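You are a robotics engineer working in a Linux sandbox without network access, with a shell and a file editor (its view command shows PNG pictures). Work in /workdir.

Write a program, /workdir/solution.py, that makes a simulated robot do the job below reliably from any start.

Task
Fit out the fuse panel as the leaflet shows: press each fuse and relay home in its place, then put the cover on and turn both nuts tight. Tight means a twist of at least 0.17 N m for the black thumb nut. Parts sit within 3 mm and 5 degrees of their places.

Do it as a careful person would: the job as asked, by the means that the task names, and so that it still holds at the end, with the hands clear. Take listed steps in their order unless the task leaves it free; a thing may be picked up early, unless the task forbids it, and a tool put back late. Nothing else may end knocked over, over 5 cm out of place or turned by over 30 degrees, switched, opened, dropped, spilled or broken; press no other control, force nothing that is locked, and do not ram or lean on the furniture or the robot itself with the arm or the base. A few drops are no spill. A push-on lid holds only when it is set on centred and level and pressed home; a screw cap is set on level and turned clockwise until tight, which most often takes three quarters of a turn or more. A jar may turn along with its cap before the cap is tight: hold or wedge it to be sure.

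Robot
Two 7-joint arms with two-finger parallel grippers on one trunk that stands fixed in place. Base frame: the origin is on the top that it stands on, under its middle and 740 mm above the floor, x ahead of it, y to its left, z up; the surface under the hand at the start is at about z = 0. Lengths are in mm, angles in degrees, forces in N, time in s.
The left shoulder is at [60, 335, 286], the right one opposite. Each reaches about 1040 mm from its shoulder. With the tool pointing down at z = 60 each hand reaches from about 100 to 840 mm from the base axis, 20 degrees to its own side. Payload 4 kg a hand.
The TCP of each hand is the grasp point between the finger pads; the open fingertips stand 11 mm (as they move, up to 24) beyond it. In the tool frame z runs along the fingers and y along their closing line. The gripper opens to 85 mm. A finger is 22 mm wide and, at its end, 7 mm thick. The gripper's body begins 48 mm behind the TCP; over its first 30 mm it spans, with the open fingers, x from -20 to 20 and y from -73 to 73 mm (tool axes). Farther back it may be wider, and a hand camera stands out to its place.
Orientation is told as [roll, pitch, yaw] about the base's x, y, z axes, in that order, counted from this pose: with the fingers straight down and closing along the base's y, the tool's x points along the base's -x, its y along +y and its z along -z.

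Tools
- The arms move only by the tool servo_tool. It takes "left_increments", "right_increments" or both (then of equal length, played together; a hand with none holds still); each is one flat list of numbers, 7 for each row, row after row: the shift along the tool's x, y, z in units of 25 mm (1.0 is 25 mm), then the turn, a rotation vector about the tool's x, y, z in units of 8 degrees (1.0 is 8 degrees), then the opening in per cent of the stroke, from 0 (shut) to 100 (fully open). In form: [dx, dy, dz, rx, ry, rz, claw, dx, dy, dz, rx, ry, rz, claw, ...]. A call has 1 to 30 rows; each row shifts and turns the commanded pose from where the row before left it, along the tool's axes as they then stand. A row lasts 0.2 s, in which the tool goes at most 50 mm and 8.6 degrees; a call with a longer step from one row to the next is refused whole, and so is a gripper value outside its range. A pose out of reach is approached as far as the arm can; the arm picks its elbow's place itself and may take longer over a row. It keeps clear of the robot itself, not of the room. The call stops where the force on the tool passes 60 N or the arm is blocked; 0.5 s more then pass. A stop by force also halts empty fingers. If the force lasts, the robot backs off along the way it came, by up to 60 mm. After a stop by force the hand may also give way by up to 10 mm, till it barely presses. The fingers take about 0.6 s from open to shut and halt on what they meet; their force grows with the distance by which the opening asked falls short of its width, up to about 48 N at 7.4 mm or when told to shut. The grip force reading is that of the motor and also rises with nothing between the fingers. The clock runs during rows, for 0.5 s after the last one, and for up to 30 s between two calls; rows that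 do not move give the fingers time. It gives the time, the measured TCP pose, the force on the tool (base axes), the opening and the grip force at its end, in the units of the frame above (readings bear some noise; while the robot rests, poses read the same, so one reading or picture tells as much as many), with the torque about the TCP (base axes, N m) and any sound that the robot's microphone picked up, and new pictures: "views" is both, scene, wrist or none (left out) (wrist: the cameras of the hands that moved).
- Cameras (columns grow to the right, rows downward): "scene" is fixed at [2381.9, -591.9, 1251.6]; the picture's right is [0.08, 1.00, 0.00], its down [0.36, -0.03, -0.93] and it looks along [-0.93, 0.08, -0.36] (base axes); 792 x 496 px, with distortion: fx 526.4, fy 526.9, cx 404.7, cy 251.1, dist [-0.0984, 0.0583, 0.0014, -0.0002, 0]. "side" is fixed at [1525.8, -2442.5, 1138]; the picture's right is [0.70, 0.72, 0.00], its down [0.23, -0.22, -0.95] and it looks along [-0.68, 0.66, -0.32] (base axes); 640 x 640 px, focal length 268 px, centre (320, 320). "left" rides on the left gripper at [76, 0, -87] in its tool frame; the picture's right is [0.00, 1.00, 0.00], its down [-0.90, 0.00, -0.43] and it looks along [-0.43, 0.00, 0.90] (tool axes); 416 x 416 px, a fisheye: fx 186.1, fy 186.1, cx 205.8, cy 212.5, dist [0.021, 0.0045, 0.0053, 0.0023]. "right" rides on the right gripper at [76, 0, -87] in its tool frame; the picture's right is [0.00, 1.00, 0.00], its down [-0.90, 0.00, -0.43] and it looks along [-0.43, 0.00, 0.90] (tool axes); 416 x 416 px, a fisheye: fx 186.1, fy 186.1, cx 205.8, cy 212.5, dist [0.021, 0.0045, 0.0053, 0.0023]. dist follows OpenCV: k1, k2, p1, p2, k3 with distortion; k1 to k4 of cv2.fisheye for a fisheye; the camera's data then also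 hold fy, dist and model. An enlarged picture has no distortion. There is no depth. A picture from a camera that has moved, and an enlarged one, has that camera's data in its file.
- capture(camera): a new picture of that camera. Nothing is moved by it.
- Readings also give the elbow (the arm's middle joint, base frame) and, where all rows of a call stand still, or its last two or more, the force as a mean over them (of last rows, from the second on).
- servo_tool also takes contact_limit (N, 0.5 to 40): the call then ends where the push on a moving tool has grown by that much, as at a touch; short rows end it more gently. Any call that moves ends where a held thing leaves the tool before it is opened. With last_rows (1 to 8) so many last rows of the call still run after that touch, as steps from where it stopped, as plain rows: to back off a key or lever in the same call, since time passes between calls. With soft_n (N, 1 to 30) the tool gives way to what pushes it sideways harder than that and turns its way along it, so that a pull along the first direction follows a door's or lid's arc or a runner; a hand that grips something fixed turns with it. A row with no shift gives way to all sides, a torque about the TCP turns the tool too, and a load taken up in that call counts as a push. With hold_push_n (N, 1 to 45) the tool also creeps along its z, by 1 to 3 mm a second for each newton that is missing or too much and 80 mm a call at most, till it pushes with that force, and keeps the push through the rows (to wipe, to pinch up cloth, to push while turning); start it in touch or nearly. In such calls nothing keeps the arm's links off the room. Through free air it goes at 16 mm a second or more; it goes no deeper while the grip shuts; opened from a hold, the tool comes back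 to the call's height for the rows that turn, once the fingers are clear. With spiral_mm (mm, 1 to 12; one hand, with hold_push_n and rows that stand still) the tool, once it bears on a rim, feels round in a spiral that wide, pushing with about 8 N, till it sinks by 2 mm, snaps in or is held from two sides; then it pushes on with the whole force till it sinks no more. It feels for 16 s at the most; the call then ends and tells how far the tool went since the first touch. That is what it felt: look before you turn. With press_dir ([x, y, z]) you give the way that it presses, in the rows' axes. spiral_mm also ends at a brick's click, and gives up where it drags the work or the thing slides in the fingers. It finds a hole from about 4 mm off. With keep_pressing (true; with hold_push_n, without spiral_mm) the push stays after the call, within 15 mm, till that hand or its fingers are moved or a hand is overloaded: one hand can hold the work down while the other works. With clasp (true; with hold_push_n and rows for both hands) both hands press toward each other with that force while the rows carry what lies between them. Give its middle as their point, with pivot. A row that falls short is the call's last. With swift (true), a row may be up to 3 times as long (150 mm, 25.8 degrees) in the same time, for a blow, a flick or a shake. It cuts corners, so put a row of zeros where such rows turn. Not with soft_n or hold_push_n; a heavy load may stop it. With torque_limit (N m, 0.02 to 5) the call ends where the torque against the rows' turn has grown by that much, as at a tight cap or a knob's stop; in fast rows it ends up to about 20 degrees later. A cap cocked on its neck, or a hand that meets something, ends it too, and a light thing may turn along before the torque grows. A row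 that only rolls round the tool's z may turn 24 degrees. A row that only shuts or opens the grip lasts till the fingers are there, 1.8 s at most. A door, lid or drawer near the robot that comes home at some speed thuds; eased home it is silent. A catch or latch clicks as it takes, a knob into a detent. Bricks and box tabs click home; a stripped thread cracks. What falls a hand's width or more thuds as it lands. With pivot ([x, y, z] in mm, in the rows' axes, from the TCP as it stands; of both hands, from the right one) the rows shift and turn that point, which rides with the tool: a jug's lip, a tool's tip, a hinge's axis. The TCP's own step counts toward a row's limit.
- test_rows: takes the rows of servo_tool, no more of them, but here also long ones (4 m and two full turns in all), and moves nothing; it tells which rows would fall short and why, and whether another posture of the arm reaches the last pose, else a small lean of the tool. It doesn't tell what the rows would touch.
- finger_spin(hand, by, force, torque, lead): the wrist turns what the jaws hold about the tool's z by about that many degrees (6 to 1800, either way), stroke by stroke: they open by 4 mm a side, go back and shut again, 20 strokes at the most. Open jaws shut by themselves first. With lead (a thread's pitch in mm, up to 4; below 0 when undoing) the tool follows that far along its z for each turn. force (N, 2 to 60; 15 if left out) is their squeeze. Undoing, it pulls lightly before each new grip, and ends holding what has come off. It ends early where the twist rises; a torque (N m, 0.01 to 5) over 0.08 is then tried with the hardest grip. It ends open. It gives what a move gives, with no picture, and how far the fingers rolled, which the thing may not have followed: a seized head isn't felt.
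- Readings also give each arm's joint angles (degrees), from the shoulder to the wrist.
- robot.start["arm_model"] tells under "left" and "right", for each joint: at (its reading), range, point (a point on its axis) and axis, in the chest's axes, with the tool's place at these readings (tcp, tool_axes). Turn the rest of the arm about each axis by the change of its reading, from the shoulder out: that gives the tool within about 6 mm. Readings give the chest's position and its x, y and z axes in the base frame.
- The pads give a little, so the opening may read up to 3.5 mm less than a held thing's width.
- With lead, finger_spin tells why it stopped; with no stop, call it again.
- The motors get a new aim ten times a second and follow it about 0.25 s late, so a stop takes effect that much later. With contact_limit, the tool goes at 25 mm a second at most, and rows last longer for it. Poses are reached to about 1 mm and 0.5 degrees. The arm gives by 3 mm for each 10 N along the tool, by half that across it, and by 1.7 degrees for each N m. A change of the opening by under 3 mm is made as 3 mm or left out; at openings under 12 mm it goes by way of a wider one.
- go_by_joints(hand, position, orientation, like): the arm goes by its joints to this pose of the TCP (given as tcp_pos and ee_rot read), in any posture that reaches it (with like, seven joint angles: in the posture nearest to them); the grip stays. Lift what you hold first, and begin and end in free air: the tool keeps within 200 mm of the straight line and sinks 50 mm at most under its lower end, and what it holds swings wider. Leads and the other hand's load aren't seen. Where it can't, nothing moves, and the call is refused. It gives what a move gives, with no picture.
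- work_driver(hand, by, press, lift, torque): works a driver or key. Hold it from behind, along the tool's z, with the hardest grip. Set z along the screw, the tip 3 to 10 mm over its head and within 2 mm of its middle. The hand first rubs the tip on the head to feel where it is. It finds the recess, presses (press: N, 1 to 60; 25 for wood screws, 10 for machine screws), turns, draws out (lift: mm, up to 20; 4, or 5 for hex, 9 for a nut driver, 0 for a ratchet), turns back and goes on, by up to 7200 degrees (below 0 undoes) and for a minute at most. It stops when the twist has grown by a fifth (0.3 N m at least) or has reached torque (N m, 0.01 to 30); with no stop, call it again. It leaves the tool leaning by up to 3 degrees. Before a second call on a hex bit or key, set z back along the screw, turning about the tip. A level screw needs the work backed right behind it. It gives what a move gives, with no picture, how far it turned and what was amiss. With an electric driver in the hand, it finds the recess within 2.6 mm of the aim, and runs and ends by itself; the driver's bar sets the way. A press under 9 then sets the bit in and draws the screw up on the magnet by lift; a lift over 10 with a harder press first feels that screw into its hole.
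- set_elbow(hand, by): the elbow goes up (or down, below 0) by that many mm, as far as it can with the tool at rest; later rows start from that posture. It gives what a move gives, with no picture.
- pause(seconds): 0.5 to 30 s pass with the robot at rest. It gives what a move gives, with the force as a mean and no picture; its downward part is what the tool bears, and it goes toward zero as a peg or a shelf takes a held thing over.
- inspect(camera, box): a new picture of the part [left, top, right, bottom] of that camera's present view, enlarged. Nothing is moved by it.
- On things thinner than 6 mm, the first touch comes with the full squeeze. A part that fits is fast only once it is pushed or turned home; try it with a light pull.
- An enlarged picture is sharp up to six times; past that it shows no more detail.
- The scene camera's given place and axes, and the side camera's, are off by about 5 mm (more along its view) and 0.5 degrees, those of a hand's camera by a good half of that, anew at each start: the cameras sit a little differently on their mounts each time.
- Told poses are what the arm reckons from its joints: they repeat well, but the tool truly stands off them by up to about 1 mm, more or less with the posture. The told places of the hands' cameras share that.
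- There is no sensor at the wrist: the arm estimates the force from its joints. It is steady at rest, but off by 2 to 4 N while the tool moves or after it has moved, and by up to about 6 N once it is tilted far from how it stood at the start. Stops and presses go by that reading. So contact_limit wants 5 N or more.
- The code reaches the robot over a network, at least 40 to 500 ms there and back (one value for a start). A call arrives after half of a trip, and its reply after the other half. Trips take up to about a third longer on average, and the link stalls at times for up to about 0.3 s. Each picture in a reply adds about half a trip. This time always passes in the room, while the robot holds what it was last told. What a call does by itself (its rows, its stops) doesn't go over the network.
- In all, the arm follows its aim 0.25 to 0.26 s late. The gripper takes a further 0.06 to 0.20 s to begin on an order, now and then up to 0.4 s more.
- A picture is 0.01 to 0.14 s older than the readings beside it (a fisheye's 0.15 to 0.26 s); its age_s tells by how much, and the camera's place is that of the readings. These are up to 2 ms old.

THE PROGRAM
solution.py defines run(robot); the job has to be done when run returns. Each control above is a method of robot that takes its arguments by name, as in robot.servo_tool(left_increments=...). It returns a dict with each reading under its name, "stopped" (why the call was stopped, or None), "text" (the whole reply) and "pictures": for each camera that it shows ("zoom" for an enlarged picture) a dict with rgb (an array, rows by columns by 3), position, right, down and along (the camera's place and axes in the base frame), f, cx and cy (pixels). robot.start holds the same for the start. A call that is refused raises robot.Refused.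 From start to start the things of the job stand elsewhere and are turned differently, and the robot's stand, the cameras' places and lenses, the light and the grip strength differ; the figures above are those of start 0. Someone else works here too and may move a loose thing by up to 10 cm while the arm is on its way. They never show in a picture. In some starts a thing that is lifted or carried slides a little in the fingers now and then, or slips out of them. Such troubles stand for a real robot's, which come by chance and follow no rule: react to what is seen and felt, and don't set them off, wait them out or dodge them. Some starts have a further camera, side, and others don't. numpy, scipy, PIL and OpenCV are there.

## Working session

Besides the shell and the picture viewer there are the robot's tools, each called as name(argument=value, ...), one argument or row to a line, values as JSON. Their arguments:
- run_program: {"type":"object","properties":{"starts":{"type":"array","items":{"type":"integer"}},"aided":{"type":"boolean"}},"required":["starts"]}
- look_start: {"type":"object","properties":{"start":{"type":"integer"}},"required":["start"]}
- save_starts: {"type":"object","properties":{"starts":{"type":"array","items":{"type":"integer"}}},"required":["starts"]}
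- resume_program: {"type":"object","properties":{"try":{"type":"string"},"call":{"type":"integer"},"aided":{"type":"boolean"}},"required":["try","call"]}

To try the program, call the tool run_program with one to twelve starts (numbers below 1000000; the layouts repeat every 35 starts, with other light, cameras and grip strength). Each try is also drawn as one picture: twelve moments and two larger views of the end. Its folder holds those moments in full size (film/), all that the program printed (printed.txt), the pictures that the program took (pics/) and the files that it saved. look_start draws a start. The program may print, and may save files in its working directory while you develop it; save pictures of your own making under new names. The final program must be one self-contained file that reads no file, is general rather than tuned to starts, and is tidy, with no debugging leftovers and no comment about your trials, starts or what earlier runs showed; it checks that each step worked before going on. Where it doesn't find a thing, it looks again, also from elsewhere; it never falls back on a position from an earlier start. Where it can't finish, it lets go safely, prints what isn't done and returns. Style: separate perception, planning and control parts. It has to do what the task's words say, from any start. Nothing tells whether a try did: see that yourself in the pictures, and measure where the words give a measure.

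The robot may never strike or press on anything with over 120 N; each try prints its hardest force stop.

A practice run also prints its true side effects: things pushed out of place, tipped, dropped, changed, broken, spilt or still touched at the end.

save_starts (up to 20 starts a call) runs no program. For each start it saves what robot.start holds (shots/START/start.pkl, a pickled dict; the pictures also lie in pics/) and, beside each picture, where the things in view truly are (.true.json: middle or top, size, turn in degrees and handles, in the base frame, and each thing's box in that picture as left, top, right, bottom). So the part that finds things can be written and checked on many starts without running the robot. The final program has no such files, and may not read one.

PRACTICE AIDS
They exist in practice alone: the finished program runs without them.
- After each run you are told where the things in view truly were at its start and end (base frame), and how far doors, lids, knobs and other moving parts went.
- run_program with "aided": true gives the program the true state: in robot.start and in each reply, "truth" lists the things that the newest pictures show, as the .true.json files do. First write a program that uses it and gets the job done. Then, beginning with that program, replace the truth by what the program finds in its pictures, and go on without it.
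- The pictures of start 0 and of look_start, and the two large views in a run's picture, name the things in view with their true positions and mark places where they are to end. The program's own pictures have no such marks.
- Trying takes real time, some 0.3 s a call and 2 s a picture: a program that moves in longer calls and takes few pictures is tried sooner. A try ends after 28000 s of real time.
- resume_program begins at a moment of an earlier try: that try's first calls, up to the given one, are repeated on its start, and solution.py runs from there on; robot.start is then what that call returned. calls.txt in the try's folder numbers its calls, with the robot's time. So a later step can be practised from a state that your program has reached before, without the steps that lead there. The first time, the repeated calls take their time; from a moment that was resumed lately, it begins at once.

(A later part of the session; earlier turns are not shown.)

run_program(
  starts=[144,128,134,136,137,138,140,142,146,148,154,127],
)

```text
start 144: the program ran to its end; ended at 2925 s after 1431 calls; force stops 0; side effects: none; picture: runs/046_start144/film.png
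truly, at the start (base frame, mm): panel cover middle [937.0, -24.0, 34.0], turned 14.0 degrees; yellow blade fuse middle [405.0, -148.0, 8.0], turned -175.0 degrees; yellow blade fuse middle [274.0, -54.0, 4.0], turned 2.0 degrees; yellow blade fuse middle [281.0, -226.0, 4.0], turned -47.0 degrees; yellow blade fuse middle [151.0, -278.0, 4.0], turned -155.0 degrees; green blade fuse middle [426.0, -59.0, 8.0], turned -93.0 degrees; green blade fuse middle [494.0, -208.0, 4.0], turned 121.0 degrees; green blade fuse middle [147.0, -220.0, 4.0], turned -100.0 degrees; orange blade fuse middle [406.0, 42.0, 4.0], turned 94.0 degrees; orange blade fuse middle [647.0, 73.0, 4.0], turned -69.0 degrees; red blade fuse middle [465.0, -299.0, 4.0], turned -156.0 degrees; blue blade fuse middle [513.0, 26.0, 4.0], turned -148.0 degrees; blue blade fuse middle [198.0, -220.0, 4.0], turned 81.0 degrees; brown relay middle [113.0, -90.0, 14.0], turned 26.0 degrees; white relay middle [229.0, 122.0, 14.0], turned 55.0 degrees; black relay middle [341.0, -283.0, 14.0], turned -116.0 degrees
truly, at the end (base frame, mm): panel cover middle [530.0, -88.0, 48.0], turned 180.0 degrees; yellow blade fuse middle [460.0, -90.0, 29.0], turned 180.0 degrees; yellow blade fuse middle [488.0, -136.0, 29.0], turned -180.0 degrees; yellow blade fuse middle [544.0, -136.0, 28.0], turned 0.0 degrees; yellow blade fuse middle [572.0, -90.0, 28.0], turned -180.0 degrees; green blade fuse middle [460.0, -136.0, 28.0], turned -180.0 degrees; green blade fuse middle [600.0, -90.0, 29.0], turned 180.0 degrees; green blade fuse middle [516.0, -90.0, 28.0], turned 180.0 degrees; orange blade fuse middle [600.0, -136.0, 29.0], turned 180.0 degrees; orange blade fuse middle [544.0, -90.0, 28.0], turned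 -180.0 degrees; red blade fuse middle [516.0, -136.0, 29.0], turned 180.0 degrees; blue blade fuse middle [572.0, -136.0, 28.0], turned -180.0 degrees; blue blade fuse middle [488.0, -90.0, 28.0], turned -180.0 degrees; brown relay middle [464.0, -38.0, 32.0], turned 0.0 degrees; white relay middle [508.0, -38.0, 32.0], turned 0.0 degrees; black relay middle [552.0, -38.0, 32.0], turned 0.0 degrees

start 128: the program ran to its end; ended at 3936 s after 1828 calls; force stops 0; side effects: none; picture: runs/046_start128/film.png
truly, at the start (base frame, mm): panel cover middle [891.0, 93.0, 34.0], turned -95.0 degrees; yellow blade fuse middle [349.0, -4.0, 4.0], turned -10.0 degrees; yellow blade fuse middle [473.0, -44.0, 21.0], turned -58.0 degrees; yellow blade fuse middle [144.0, 7.0, 4.0], turned 137.0 degrees; yellow blade fuse middle [303.0, -250.0, 4.0], turned 3.0 degrees; green blade fuse middle [333.0, -308.0, 4.0], turned 155.0 degrees; green blade fuse middle [250.0, 134.0, 4.0], turned -65.0 degrees; green blade fuse middle [164.0, -69.0, 4.0], turned 1.0 degrees; orange blade fuse middle [444.0, -143.0, 4.0], turned 10.0 degrees; orange blade fuse middle [563.0, -230.0, 4.0], turned 58.0 degrees; red blade fuse middle [447.0, -3.0, 8.0], turned -180.0 degrees; blue blade fuse middle [494.0, 113.0, 4.0], turned 80.0 degrees; blue blade fuse middle [754.0, -166.0, 4.0], turned -62.0 degrees; brown relay middle [374.0, 103.0, 14.0], turned -89.0 degrees; white relay middle [259.0, 239.0, 14.0], turned 29.0 degrees; black relay middle [430.0, 147.0, 14.0], turned 87.0 degrees
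truly, at the end (base frame, mm): panel cover middle [581.0, -38.0, 48.0], turned 0.0 degrees; yellow blade fuse middle [538.0, -86.0, 28.0], turned 0.0 degrees; yellow blade fuse middle [594.0, -86.0, 28.0], turned -180.0 degrees; yellow blade fuse middle [510.0, -40.0, 28.0], turned 180.0 degrees; yellow blade fuse middle [622.0, -40.0, 28.0], turned -180.0 degrees; green blade fuse middle [566.0, -40.0, 29.0], turned -180.0 degrees; green blade fuse middle [510.0, -86.0, 29.0], turned -180.0 degrees; green blade fuse middle [650.0, -40.0, 29.0], turned -180.0 degrees; orange blade fuse middle [594.0, -40.0, 29.0], turned 180.0 degrees; orange blade fuse middle [650.0, -86.0, 28.0], turned -180.0 degrees; red blade fuse middle [566.0, -86.0, 28.0], turned 180.0 degrees; blue blade fuse middle [538.0, -40.0, 29.0], turned -180.0 degrees; blue blade fuse middle [622.0, -86.0, 29.0], turned 180.0 degrees; brown relay middle [514.0, 12.0, 32.0], turned 0.0 degrees; white relay middle [558.0, 12.0, 32.0], turned 0.0 degrees; black relay middle [602.0, 12.0, 32.0], turned 0.0 degrees

start 134: the program ran to its end; ended at 3198 s after 1421 calls; force stops 0; side effects: none; picture: runs/046_start134/film.png
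truly, at the start (base frame, mm): panel cover middle [920.0, 132.0, 34.0], turned 58.0 degrees; yellow blade fuse middle [490.0, -129.0, 4.0], turned -90.0 degrees; yellow blade fuse middle [242.0, 167.0, 4.0], turned 133.0 degrees; yellow blade fuse middle [377.0, 78.0, 4.0], turned -63.0 degrees; yellow blade fuse middle [291.0, 103.0, 4.0], turned -151.0 degrees; green blade fuse middle [593.0, -132.0, 7.0], turned -90.0 degrees; green blade fuse middle [438.0, -52.0, 7.0], turned 180.0 degrees; green blade fuse middle [264.0, -7.0, 4.0], turned 136.0 degrees; orange blade fuse middle [270.0, -201.0, 4.0], turned 139.0 degrees; orange blade fuse middle [540.0, 166.0, 4.0], turned -70.0 degrees; red blade fuse middle [182.0, -157.0, 4.0], turned 16.0 degrees; blue blade fuse middle [451.0, 92.0, 4.0], turned 57.0 degrees; blue blade fuse middle [587.0, -214.0, 4.0], turned -117.0 degrees; brown relay middle [527.0, -244.0, 14.0], turned -137.0 degrees; white relay middle [444.0, -262.0, 14.0], turned -170.0 degrees; black relay middle [376.0, -210.0, 14.0], turned -158.0 degrees
truly, at the end (base frame, mm): panel cover middle [581.0, -38.0, 48.0], turned 180.0 degrees; yellow blade fuse middle [594.0, -86.0, 29.0], turned 180.0 degrees; yellow blade fuse middle [538.0, -86.0, 29.0], turned 180.0 degrees; yellow blade fuse middle [622.0, -40.0, 29.0], turned -180.0 degrees; yellow blade fuse middle [510.0, -40.0, 29.0], turned -180.0 degrees; green blade fuse middle [650.0, -40.0, 29.0], turned 180.0 degrees; green blade fuse middle [566.0, -40.0, 28.0], turned 180.0 degrees; green blade fuse middle [510.0, -86.0, 29.0], turned -180.0 degrees; orange blade fuse middle [650.0, -86.0, 28.0], turned -180.0 degrees; orange blade fuse middle [594.0, -40.0, 29.0],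 turned -180.0 degrees; red blade fuse middle [566.0, -86.0, 29.0], turned -180.0 degrees; blue blade fuse middle [538.0, -40.0, 29.0], turned 0.0 degrees; blue blade fuse middle [622.0, -86.0, 29.0], turned 180.0 degrees; brown relay middle [514.0, 12.0, 32.0], turned 0.0 degrees; white relay middle [557.0, 12.0, 32.0], turned 0.0 degrees; black relay middle [601.0, 12.0, 32.0], turned 0.0 degrees

start 136: the program ran to its end; ended at 85 s after 52 calls; force stops 0; side effects: none; picture: runs/046_start136/film.png
truly, at the start (base frame, mm): panel cover middle [899.0, 38.0, 34.0], turned -163.0 degrees; yellow blade fuse middle [125.0, -117.0, 4.0], turned -55.0 degrees; yellow blade fuse middle [467.0, -12.0, 14.0], turned 98.0 degrees; yellow blade fuse middle [455.0, 18.0, 8.0], turned -122.0 degrees; yellow blade fuse middle [470.0, -71.0, 8.0], turned -156.0 degrees; green blade fuse middle [686.0, 136.0, 4.0], turned 87.0 degrees; green blade fuse middle [579.0, -128.0, 7.0], turned -90.0 degrees; green blade fuse middle [515.0, -179.0, 4.0], turned -122.0 degrees; orange blade fuse middle [158.0, -23.0, 4.0], turned -58.0 degrees; orange blade fuse middle [654.0, -174.0, 4.0], turned -91.0 degrees; red blade fuse middle [208.0, 127.0, 4.0], turned -21.0 degrees; blue blade fuse middle [570.0, 86.0, 4.0], turned -26.0 degrees; blue blade fuse middle [470.0, 165.0, 4.0], turned 82.0 degrees; brown relay middle [370.0, -185.0, 14.0], turned -83.0 degrees; white relay middle [296.0, -174.0, 14.0], turned 178.0 degrees; black relay middle [466.0, 85.0, 14.0], turned 180.0 degrees
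truly, at the end (base frame, mm): panel cover middle [899.0, 38.0, 34.0], turned -163.0 degrees; yellow blade fuse middle [125.0, -117.0, 4.0], turned -55.0 degrees; yellow blade fuse middle [467.0, -12.0, 14.0], turned 98.0 degrees; yellow blade fuse middle [455.0, 18.0, 8.0], turned -122.0 degrees; yellow blade fuse middle [470.0, -71.0, 8.0], turned -156.0 degrees; green blade fuse middle [686.0, 136.0, 4.0], turned 87.0 degrees; green blade fuse middle [579.0, -128.0, 7.0], turned -90.0 degrees; green blade fuse middle [515.0, -179.0, 4.0], turned -122.0 degrees; orange blade fuse middle [158.0, -23.0, 4.0], turned -58.0 degrees; orange blade fuse middle [654.0, -174.0, 4.0], turned -91.0 degrees; red blade fuse middle [208.0, 127.0, 4.0], turned -21.0 degrees; blue blade fuse middle [570.0, 86.0, 4.0], turned -26.0 degrees; blue blade fuse middle [470.0, 165.0, 4.0], turned 82.0 degrees; brown relay middle [370.0, -185.0, 14.0], turned -83.0 degrees; white relay middle [296.0, -174.0, 14.0], turned 178.0 degrees; black relay middle [466.0, 85.0, 14.0], turned 180.0 degrees

start 137: the program ran to its end; ended at 3157 s after 1345 calls; force stops 0; side effects: none; picture: runs/046_start137/film.png
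truly, at the start (base frame, mm): panel cover middle [912.0, 20.0, 34.0], turned 150.0 degrees; yellow blade fuse middle [482.0, -278.0, 4.0], turned -78.0 degrees; yellow blade fuse middle [151.0, -75.0, 4.0], turned 162.0 degrees; yellow blade fuse middle [371.0, 2.0, 12.0], turned 99.0 degrees; yellow blade fuse middle [428.0, -152.0, 4.0], turned -83.0 degrees; green blade fuse middle [427.0, -241.0, 4.0], turned -32.0 degrees; green blade fuse middle [559.0, -185.0, 4.0], turned -34.0 degrees; green blade fuse middle [551.0, 156.0, 4.0], turned -37.0 degrees; orange blade fuse middle [329.0, 100.0, 4.0], turned 148.0 degrees; orange blade fuse middle [570.0, 87.0, 4.0], turned -155.0 degrees; red blade fuse middle [446.0, -55.0, 8.0], turned -180.0 degrees; blue blade fuse middle [404.0, 102.0, 4.0], turned 1.0 degrees; blue blade fuse middle [581.0, -268.0, 4.0], turned -150.0 degrees; brown relay middle [221.0, 123.0, 14.0], turned -55.0 degrees; white relay middle [391.0, 215.0, 14.0], turned -154.0 degrees; black relay middle [433.0, 36.0, 18.0], turned -78.0 degrees
truly, at the end (base frame, mm): panel cover middle [581.0, -37.0, 48.0], turned 0.0 degrees; yellow blade fuse middle [594.0, -86.0, 29.0], turned 180.0 degrees; yellow blade fuse middle [538.0, -86.0, 29.0], turned 0.0 degrees; yellow blade fuse middle [622.0, -40.0, 29.0], turned 0.0 degrees; yellow blade fuse middle [510.0, -40.0, 29.0], turned 180.0 degrees; green blade fuse middle [650.0, -40.0, 28.0], turned 180.0 degrees; green blade fuse middle [510.0, -86.0, 28.0], turned 180.0 degrees; green blade fuse middle [566.0, -40.0, 29.0], turned -180.0 degrees; orange blade fuse middle [650.0, -86.0, 28.0], turned 180.0 degrees; orange blade fuse middle [594.0, -40.0, 29.0], turned -180.0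 degrees; red blade fuse middle [566.0, -86.0, 29.0], turned 180.0 degrees; blue blade fuse middle [538.0, -40.0, 29.0], turned -180.0 degrees; blue blade fuse middle [622.0, -86.0, 29.0], turned 180.0 degrees; brown relay middle [514.0, 12.0, 32.0], turned 0.0 degrees; white relay middle [558.0, 12.0, 32.0], turned 0.0 degrees; black relay middle [602.0, 12.0, 32.0], turned 0.0 degrees

start 138: the program ran to its end; ended at 3155 s after 1418 calls; force stops 0; side effects: none; picture: runs/046_start138/film.png
truly, at the start (base frame, mm): panel cover middle [942.0, 21.0, 34.0], turned 124.0 degrees; yellow blade fuse middle [614.0, -186.0, 5.0], turned -88.0 degrees; yellow blade fuse middle [464.0, -150.0, 8.0], turned -165.0 degrees; yellow blade fuse middle [535.0, -226.0, 4.0], turned -163.0 degrees; yellow blade fuse middle [539.0, 116.0, 4.0], turned -64.0 degrees; green blade fuse middle [685.0, -269.0, 4.0], turned 42.0 degrees; green blade fuse middle [368.0, 59.0, 4.0], turned -105.0 degrees; green blade fuse middle [443.0, 66.0, 4.0], turned -27.0 degrees; orange blade fuse middle [148.0, -182.0, 4.0], turned 19.0 degrees; orange blade fuse middle [150.0, -100.0, 4.0], turned 96.0 degrees; red blade fuse middle [378.0, -280.0, 4.0], turned 67.0 degrees; blue blade fuse middle [346.0, -218.0, 4.0], turned -151.0 degrees; blue blade fuse middle [248.0, -272.0, 4.0], turned 8.0 degrees; brown relay middle [603.0, 60.0, 14.0], turned 109.0 degrees; white relay middle [318.0, 129.0, 14.0], turned -146.0 degrees; black relay middle [439.0, -29.0, 18.0], turned 178.0 degrees
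truly, at the end (base frame, mm): panel cover middle [581.0, -88.0, 48.0], turned 0.0 degrees; yellow blade fuse middle [538.0, -136.0, 29.0], turned 0.0 degrees; yellow blade fuse middle [510.0, -90.0, 28.0], turned 180.0 degrees; yellow blade fuse middle [594.0, -136.0, 28.0], turned -180.0 degrees; yellow blade fuse middle [622.0, -90.0, 29.0], turned -180.0 degrees; green blade fuse middle [510.0, -136.0, 29.0], turned 180.0 degrees; green blade fuse middle [650.0, -90.0, 29.0], turned -180.0 degrees; green blade fuse middle [566.0, -90.0, 28.0], turned -180.0 degrees; orange blade fuse middle [594.0, -90.0, 29.0], turned -180.0 degrees; orange blade fuse middle [650.0, -136.0, 28.0], turned 0.0 degrees; red blade fuse middle [566.0, -136.0, 29.0], turned 180.0 degrees; blue blade fuse middle [538.0, -90.0, 28.0], turned 180.0 degrees; blue blade fuse middle [622.0, -136.0, 29.0], turned -180.0 degrees; brown relay middle [514.0, -38.0, 32.0], turned 0.0 degrees; white relay middle [558.0, -38.0, 32.0], turned 0.0 degrees; black relay middle [601.0, -38.0, 32.0], turned 0.0 degrees

start 140: the program ran to its end; ended at 3075 s after 1332 calls; force stops 0; side effects: none; picture: runs/046_start140/film.png
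truly, at the start (base frame, mm): panel cover middle [872.0, -7.0, 34.0], turned -2.0 degrees; yellow blade fuse middle [171.0, 46.0, 4.0], turned 63.0 degrees; yellow blade fuse middle [131.0, -98.0, 4.0], turned 5.0 degrees; yellow blade fuse middle [379.0, 81.0, 4.0], turned -53.0 degrees; yellow blade fuse middle [552.0, 90.0, 4.0], turned -111.0 degrees; green blade fuse middle [313.0, -218.0, 4.0], turned -127.0 degrees; green blade fuse middle [435.0, 51.0, 4.0], turned -5.0 degrees; green blade fuse middle [218.0, 105.0, 4.0], turned -25.0 degrees; orange blade fuse middle [470.0, 12.0, 8.0], turned -180.0 degrees; orange blade fuse middle [300.0, 128.0, 4.0], turned -53.0 degrees; red blade fuse middle [580.0, -250.0, 4.0], turned 2.0 degrees; blue blade fuse middle [545.0, -171.0, 4.0], turned -37.0 degrees; blue blade fuse middle [463.0, 134.0, 4.0], turned 12.0 degrees; brown relay middle [495.0, -261.0, 14.0], turned -140.0 degrees; white relay middle [231.0, 177.0, 14.0], turned -53.0 degrees; black relay middle [258.0, -229.0, 14.0], turned 95.0 degrees
truly, at the end (base frame, mm): panel cover middle [581.0, -37.0, 48.0], turned 0.0 degrees; yellow blade fuse middle [510.0, -40.0, 29.0], turned -180.0 degrees; yellow blade fuse middle [594.0, -86.0, 28.0], turned -180.0 degrees; yellow blade fuse middle [538.0, -86.0, 28.0], turned -180.0 degrees; yellow blade fuse middle [622.0, -40.0, 29.0], turned -180.0 degrees; green blade fuse middle [566.0, -40.0, 29.0], turned 180.0 degrees; green blade fuse middle [650.0, -40.0, 29.0], turned -180.0 degrees; green blade fuse middle [510.0, -86.0, 28.0], turned -180.0 degrees; orange blade fuse middle [650.0, -86.0, 28.0], turned 180.0 degrees; orange blade fuse middle [594.0, -40.0, 28.0], turned -180.0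 degrees; red blade fuse middle [566.0, -86.0, 28.0], turned 180.0 degrees; blue blade fuse middle [538.0, -40.0, 28.0], turned 180.0 degrees; blue blade fuse middle [622.0, -86.0, 29.0], turned -180.0 degrees; brown relay middle [514.0, 12.0, 32.0], turned 0.0 degrees; white relay middle [558.0, 12.0, 32.0], turned -1.0 degrees; black relay middle [602.0, 12.0, 32.0], turned 0.0 degrees

start 142: the program ran to its end; ended at 2961 s after 1328 calls; force stops 0; side effects: none; picture: runs/046_start142/film.png
truly, at the start (base frame, mm): panel cover middle [881.0, -75.0, 34.0], turned -175.0 degrees; yellow blade fuse middle [345.0, 97.0, 4.0], turned 121.0 degrees; yellow blade fuse middle [226.0, -47.0, 4.0], turned 179.0 degrees; yellow blade fuse middle [527.0, -248.0, 4.0], turned -127.0 degrees; yellow blade fuse middle [653.0, -202.0, 4.0], turned -91.0 degrees; green blade fuse middle [166.0, 71.0, 4.0], turned -152.0 degrees; green blade fuse middle [296.0, -144.0, 4.0], turned 23.0 degrees; green blade fuse middle [284.0, -226.0, 4.0], turned 85.0 degrees; orange blade fuse middle [460.0, 122.0, 4.0], turned 105.0 degrees; orange blade fuse middle [157.0, -76.0, 4.0], turned -72.0 degrees; red blade fuse middle [137.0, -19.0, 4.0], turned 147.0 degrees; blue blade fuse middle [534.0, 79.0, 4.0], turned 109.0 degrees; blue blade fuse middle [620.0, 118.0, 4.0], turned -57.0 degrees; brown relay middle [346.0, -261.0, 14.0], turned 80.0 degrees; white relay middle [447.0, -251.0, 14.0], turned -14.0 degrees; black relay middle [196.0, 131.0, 14.0], turned -138.0 degrees
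truly, at the end (base frame, mm): panel cover middle [581.0, -39.0, 48.0], turned 0.0 degrees; yellow blade fuse middle [622.0, -40.0, 29.0], turned -180.0 degrees; yellow blade fuse middle [510.0, -40.0, 29.0], turned 180.0 degrees; yellow blade fuse middle [538.0, -86.0, 29.0], turned 180.0 degrees; yellow blade fuse middle [594.0, -86.0, 29.0], turned 180.0 degrees; green blade fuse middle [650.0, -40.0, 29.0], turned -180.0 degrees; green blade fuse middle [566.0, -40.0, 29.0], turned 180.0 degrees; green blade fuse middle [510.0, -86.0, 29.0], turned 180.0 degrees; orange blade fuse middle [594.0, -40.0, 29.0], turned -180.0 degrees; orange blade fuse middle [650.0, -86.0, 29.0], turned -180.0 degrees; red blade fuse middle [566.0, -86.0, 28.0], turned -180.0 degrees; blue blade fuse middle [538.0, -40.0, 28.0], turned 180.0 degrees; blue blade fuse middle [622.0, -86.0, 28.0], turned -180.0 degrees; brown relay middle [513.0, 12.0, 32.0], turned 0.0 degrees; white relay middle [558.0, 12.0, 32.0], turned 0.0 degrees; black relay middle [602.0, 12.0, 32.0], turned 0.0 degrees

start 146: the program ran to its end; ended at 5831 s after 2792 calls; force stops 1, the hardest at 60 N; side effects: none; picture: runs/046_start146/film.png
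truly, at the start (base frame, mm): panel cover middle [916.0, 174.0, 34.0], turned 76.0 degrees; yellow blade fuse middle [402.0, -276.0, 4.0], turned -107.0 degrees; yellow blade fuse middle [539.0, -260.0, 4.0], turned -163.0 degrees; yellow blade fuse middle [453.0, 13.0, 8.0], turned 174.0 degrees; yellow blade fuse middle [544.0, -182.0, 4.0], turned -163.0 degrees; green blade fuse middle [177.0, 22.0, 4.0], turned 3.0 degrees; green blade fuse middle [222.0, -45.0, 5.0], turned -180.0 degrees; green blade fuse middle [272.0, 99.0, 4.0], turned -18.0 degrees; orange blade fuse middle [569.0, 101.0, 4.0], turned -34.0 degrees; orange blade fuse middle [458.0, 91.0, 4.0], turned -115.0 degrees; red blade fuse middle [370.0, 94.0, 4.0], turned -159.0 degrees; blue blade fuse middle [220.0, -199.0, 4.0], turned 41.0 degrees; blue blade fuse middle [341.0, -213.0, 4.0], turned 123.0 degrees; brown relay middle [312.0, -308.0, 14.0], turned -106.0 degrees; white relay middle [411.0, -150.0, 14.0], turned 99.0 degrees; black relay middle [495.0, -157.0, 14.0], turned -78.0 degrees
truly, at the end (base frame, mm): panel cover middle [581.0, -38.0, 48.0], turned -180.0 degrees; yellow blade fuse middle [622.0, -40.0, 29.0], turned 180.0 degrees; yellow blade fuse middle [594.0, -86.0, 29.0], turned 180.0 degrees; yellow blade fuse middle [510.0, -40.0, 29.0], turned -180.0 degrees; yellow blade fuse middle [538.0, -86.0, 28.0], turned 180.0 degrees; green blade fuse middle [510.0, -86.0, 28.0], turned -180.0 degrees; green blade fuse middle [566.0, -40.0, 29.0], turned 180.0 degrees; green blade fuse middle [650.0, -40.0, 28.0], turned -180.0 degrees; orange blade fuse middle [594.0, -40.0, 28.0], turned -180.0 degrees; orange blade fuse middle [650.0, -86.0, 29.0], turned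 -180.0 degrees; red blade fuse middle [566.0, -86.0, 29.0], turned -180.0 degrees; blue blade fuse middle [622.0, -86.0, 28.0], turned -180.0 degrees; blue blade fuse middle [538.0, -40.0, 28.0], turned 180.0 degrees; brown relay middle [514.0, 12.0, 32.0], turned 0.0 degrees; white relay middle [558.0, 12.0, 32.0], turned 0.0 degrees; black relay middle [602.0, 12.0, 32.0], turned 0.0 degrees

start 148: the program ran to its end; ended at 3409 s after 1505 calls; force stops 0; side effects: none; picture: runs/046_start148/film.png
truly, at the start (base frame, mm): panel cover middle [922.0, 13.0, 34.0], turned -173.0 degrees; yellow blade fuse middle [530.0, 116.0, 4.0], turned -139.0 degrees; yellow blade fuse middle [492.0, -293.0, 4.0], turned -40.0 degrees; yellow blade fuse middle [318.0, -175.0, 4.0], turned 33.0 degrees; yellow blade fuse middle [451.0, 95.0, 4.0], turned 135.0 degrees; green blade fuse middle [229.0, 63.0, 7.0], turned 102.0 degrees; green blade fuse middle [320.0, 110.0, 4.0], turned -45.0 degrees; green blade fuse middle [175.0, 132.0, 4.0], turned 8.0 degrees; orange blade fuse middle [536.0, 58.0, 6.0], turned 90.0 degrees; orange blade fuse middle [467.0, -229.0, 4.0], turned 142.0 degrees; red blade fuse middle [743.0, -7.0, 4.0], turned 94.0 degrees; blue blade fuse middle [155.0, -163.0, 4.0], turned -114.0 degrees; blue blade fuse middle [514.0, -164.0, 4.0], turned -103.0 degrees; brown relay middle [386.0, 115.0, 14.0], turned -83.0 degrees; white relay middle [475.0, 1.0, 18.0], turned 89.0 degrees; black relay middle [201.0, -237.0, 14.0], turned 127.0 degrees
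truly, at the end (base frame, mm): panel cover middle [581.0, -37.0, 48.0], turned 180.0 degrees; yellow blade fuse middle [622.0, -40.0, 29.0], turned -180.0 degrees; yellow blade fuse middle [594.0, -86.0, 29.0], turned 180.0 degrees; yellow blade fuse middle [538.0, -86.0, 29.0], turned 180.0 degrees; yellow blade fuse middle [510.0, -40.0, 28.0], turned -180.0 degrees; green blade fuse middle [510.0, -86.0, 29.0], turned 0.0 degrees; green blade fuse middle [650.0, -40.0, 29.0], turned -180.0 degrees; green blade fuse middle [566.0, -40.0, 29.0], turned 0.0 degrees; orange blade fuse middle [594.0, -40.0, 29.0], turned -180.0 degrees; orange blade fuse middle [650.0, -86.0, 29.0], turned -180.0 degrees; red blade fuse middle [566.0, -86.0, 29.0], turned 180.0 degrees; blue blade fuse middle [538.0, -40.0, 29.0], turned -180.0 degrees; blue blade fuse middle [622.0, -86.0, 29.0], turned 180.0 degrees; brown relay middle [514.0, 12.0, 32.0], turned 0.0 degrees; white relay middle [558.0, 12.0, 32.0], turned 0.0 degrees; black relay middle [602.0, 12.0, 32.0], turned 0.0 degrees

start 154: the program ran to its end; ended at 1724 s after 886 calls; force stops 0; side effects: fp relay white on the floor; picture: runs/046_start154/film.png
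truly, at the start (base frame, mm): panel cover middle [823.0, 144.0, 34.0], turned 159.0 degrees; yellow blade fuse middle [531.0, -242.0, 4.0], turned 79.0 degrees; yellow blade fuse middle [384.0, -218.0, 4.0], turned -111.0 degrees; yellow blade fuse middle [465.0, 59.0, 6.0], turned 90.0 degrees; yellow blade fuse middle [484.0, -133.0, 7.0], turned -90.0 degrees; green blade fuse middle [361.0, 91.0, 4.0], turned 135.0 degrees; green blade fuse middle [252.0, 135.0, 4.0], turned 14.0 degrees; green blade fuse middle [442.0, -10.0, 7.0], turned 180.0 degrees; orange blade fuse middle [470.0, 132.0, 4.0], turned 166.0 degrees; orange blade fuse middle [201.0, 112.0, 4.0], turned -93.0 degrees; red blade fuse middle [255.0, -197.0, 4.0], turned -129.0 degrees; blue blade fuse middle [220.0, -83.0, 4.0], turned 153.0 degrees; blue blade fuse middle [615.0, 107.0, 4.0], turned -154.0 degrees; brown relay middle [607.0, 56.0, 16.0], turned 88.0 degrees; white relay middle [166.0, 11.0, 14.0], turned -120.0 degrees; black relay middle [358.0, -289.0, 14.0], turned 165.0 degrees
truly, at the end (base frame, mm): panel cover middle [823.0, 144.0, 34.0], turned 159.0 degrees; yellow blade fuse middle [531.0, -242.0, 4.0], turned 79.0 degrees; yellow blade fuse middle [384.0, -218.0, 4.0], turned -111.0 degrees; yellow blade fuse middle [465.0, 59.0, 6.0], turned 90.0 degrees; yellow blade fuse middle [484.0, -133.0, 7.0], turned -90.0 degrees; green blade fuse middle [361.0, 91.0, 4.0], turned 135.0 degrees; green blade fuse middle [252.0, 135.0, 4.0], turned 14.0 degrees; green blade fuse middle [442.0, -10.0, 7.0], turned 180.0 degrees; orange blade fuse middle [470.0, 132.0, 4.0], turned 166.0 degrees; orange blade fuse middle [201.0, 112.0, 4.0], turned -93.0 degrees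; red blade fuse middle [255.0, -197.0, 4.0], turned -129.0 degrees; blue blade fuse middle [220.0, -83.0, 4.0], turned 153.0 degrees; blue blade fuse middle [615.0, 107.0, 4.0], turned -154.0 degrees; brown relay middle [514.0, 12.0, 32.0], turned 0.0 degrees; white relay middle [43.0, -1083.0, -726.0], turned 20.0 degrees; black relay middle [358.0, -289.0, 14.0], turned 165.0 degrees
              ^^^^^^^^^^^^^^^^^^^^^^^^^^^^^^^^^^^^
SystemExit: too many surveys

start 127: the program ran to its end; ended at 3338 s after 1357 calls; force stops 0; side effects: none; picture: runs/046_start127/film.png
truly, at the start (base frame, mm): panel cover middle [924.0, 46.0, 34.0], turned -65.0 degrees; yellow blade fuse middle [424.0, -188.0, 4.0], turned -90.0 degrees; yellow blade fuse middle [587.0, -188.0, 4.0], turned -109.0 degrees; yellow blade fuse middle [261.0, -313.0, 4.0], turned 33.0 degrees; yellow blade fuse middle [468.0, 26.0, 4.0], turned -143.0 degrees; green blade fuse middle [555.0, 32.0, 4.0], turned -167.0 degrees; green blade fuse middle [180.0, -135.0, 4.0], turned -13.0 degrees; green blade fuse middle [441.0, -236.0, 4.0], turned 3.0 degrees; orange blade fuse middle [275.0, -221.0, 4.0], turned 21.0 degrees; orange blade fuse middle [122.0, -25.0, 4.0], turned 52.0 degrees; red blade fuse middle [277.0, 91.0, 4.0], turned -143.0 degrees; blue blade fuse middle [580.0, 5.0, 4.0], turned 82.0 degrees; blue blade fuse middle [435.0, -28.0, 6.0], turned 180.0 degrees; brown relay middle [637.0, 29.0, 14.0], turned -154.0 degrees; white relay middle [467.0, 103.0, 14.0], turned 92.0 degrees; black relay middle [319.0, -291.0, 14.0], turned -67.0 degrees
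truly, at the end (base frame, mm): panel cover middle [580.0, -87.0, 48.0], turned -180.0 degrees; yellow blade fuse middle [510.0, -90.0, 29.0], turned 0.0 degrees; yellow blade fuse middle [538.0, -136.0, 29.0], turned 180.0 degrees; yellow blade fuse middle [622.0, -90.0, 29.0], turned -180.0 degrees; yellow blade fuse middle [594.0, -136.0, 28.0], turned -180.0 degrees; green blade fuse middle [510.0, -136.0, 28.0], turned -180.0 degrees; green blade fuse middle [566.0, -90.0, 29.0], turned -180.0 degrees; green blade fuse middle [650.0, -90.0, 29.0], turned -180.0 degrees; orange blade fuse middle [594.0, -90.0, 29.0], turned -180.0 degrees; orange blade fuse middle [650.0, -136.0, 29.0], turned -180.0 degrees; red blade fuse middle [566.0, -136.0, 28.0], turned -180.0 degrees; blue blade fuse middle [538.0, -90.0, 29.0], turned -180.0 degrees; blue blade fuse middle [622.0, -136.0, 28.0], turned 0.0 degrees; brown relay middle [514.0, -38.0, 32.0], turned 0.0 degrees; white relay middle [558.0, -38.0, 32.0], turned 0.0 degrees; black relay middle [602.0, -38.0, 32.0], turned 0.0 degrees
```

```bash
cd /workdir; python dev/s.py 046 '*' 700
```

```text
046_start127 [3338s c1351] S.r...p.
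   [778s c344|yellow fuse] the right jaws shut to 0.0 mm on the yellow fuse.l......d..rrrr...r.ld.d.@
   [3338s c1351|thumb nut] The panel is fitted out, covered and screwed tight.
046_start128 [3936s c1822] S..l.rr.p.r..dr....rr..d....ld.<2068s c1088 thud>
   [2068s c1088|thumb nut] the thumb nut slipped from the left hand..Sd!lddddd
   [2891s c1439|thumb nut] no good hold on the thumb nut.lddddd!ldddd
   [3936s c1822|thumb nut] The panel is fitted out, covered and screwed tight.
046_start134 [3198s c1418] S....p.....d.d....p...ldrrr.d.d
   [2741s c1273|thumb nut] the right jaws shut to 0.0 mm on the thumb nut.l@
   [3198s c1418|thumb nut] The panel is fitted out, covered and screwed tight.
046_start136 [85s c52] S
   [85s c52|prep] no free way for the left arm.l!l!l!l!l!l!l!l!l!l!l!
   [85s c52|prep] Not done: 1 x brown relay, 1 x white relay, 1 x black relay, 1 x flasher relay, 4 x yellow fuse, 3 x green fus
046_start137 [3157s c1343] S..r.p.p.....p....rp.d...ld..@
   [3157s c1343|thumb nut] The panel is fitted out, covered and screwed tight.
046_start138 [3155s c1415] S...r.
   [613s c283|flasher relay] the flasher relay is no longer where it was.llp....drp......r...ld.d@.d
   [3155s c1415|thumb nut] The panel is fitted out, covered and screwed tight.
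046_start140 [3075s c1329] S..r@.r.p.........r....ld.d.d@
   [3075s c1329|thumb nut] The panel is fitted out, covered and screwed tight.
046_start142 [2961s c1321] S...r@.rrp...r...rr....r.p..ld.d.@
   [2961s c1321|thumb nut] The panel is fitted out, covered and screwed tight.
046_start144 [2925s c1425] S....rrp..p.d..r..ggd......lddrrr..@
   [2925s c1425|thumb nut] The panel is fitted out, covered and screwed tight.
046_start146 [5831s c2786] S....rr
   [620s c304|flasher relay] the flasher relay slipped from the left hand.lp..p.....rr..r.r..p.ld.@.@
   [2541s c1250|thumb nut] no free way for the right arm.dlddddd
   [2832s c1392|thumb nut] no good hold on the thumb nut.lddddd!lddddd!lddddd!lddddd!.lddddd!lddddd!lddddd!lddddd!lddddd!lddddd!l
   [5831s c2786|thumb nut] Not done: 1 x thumb nut
046_start148 [3408s c1492] S.r.d.rrr.rrp.rr..
   [1042s c482|yellow fuse] the right jaws shut to 0.0 mm on the yellow fuse.l.l.rp..rr.d..d...ldrr.@
   [2511s c1213|thumb nut] no free way for the left arm.dl.
   [3408s c1492|thumb nut] The panel is fitted out, covered and screwed tight.
046_start154 [1723s c886] S..<456s c199 thud>
   [456s c199|white relay] the white relay slipped from the right hand.l<459s c200 thud, thud>SSS
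   [913s c464|white relay] no white relay is to be seen.lSSlllS!llllS
```

```bash
cd /workdir; ls; ls runs | tail -15; wc -l dev/src/*.py; ls runs/046_start136 runs/046_start146 runs/046_start154; ls keep
```

```text
dev
keep
pics
runs
shots
solution.py
start0
tmp
044_start153
045_start104
045_start125
046_start127
046_start128
046_start134
046_start136
046_start137
046_start138
046_start140
046_start142
046_start144
046_start146
046_start148
046_start154
  170 dev/src/a_head.py
  272 dev/src/b_models.py
  329 dev/src/c_see.py
  398 dev/src/d_plan.py
  212 dev/src/e_arm.py
  541 dev/src/f_job.py
 1922 total
runs/046_start136:
calls.txt
events.pkl
film
film.png
log.txt
pics
printed.txt
solution.py
views.pkl

runs/046_start146:
calls.txt
events.pkl
film
film.png
log.txt
pics
printed.txt
solution.py
views.pkl

runs/046_start154:
calls.txt
events.pkl
film
film.png
log.txt
pics
printed.txt
solution.py
views.pkl
044_start144
states.pkl
```

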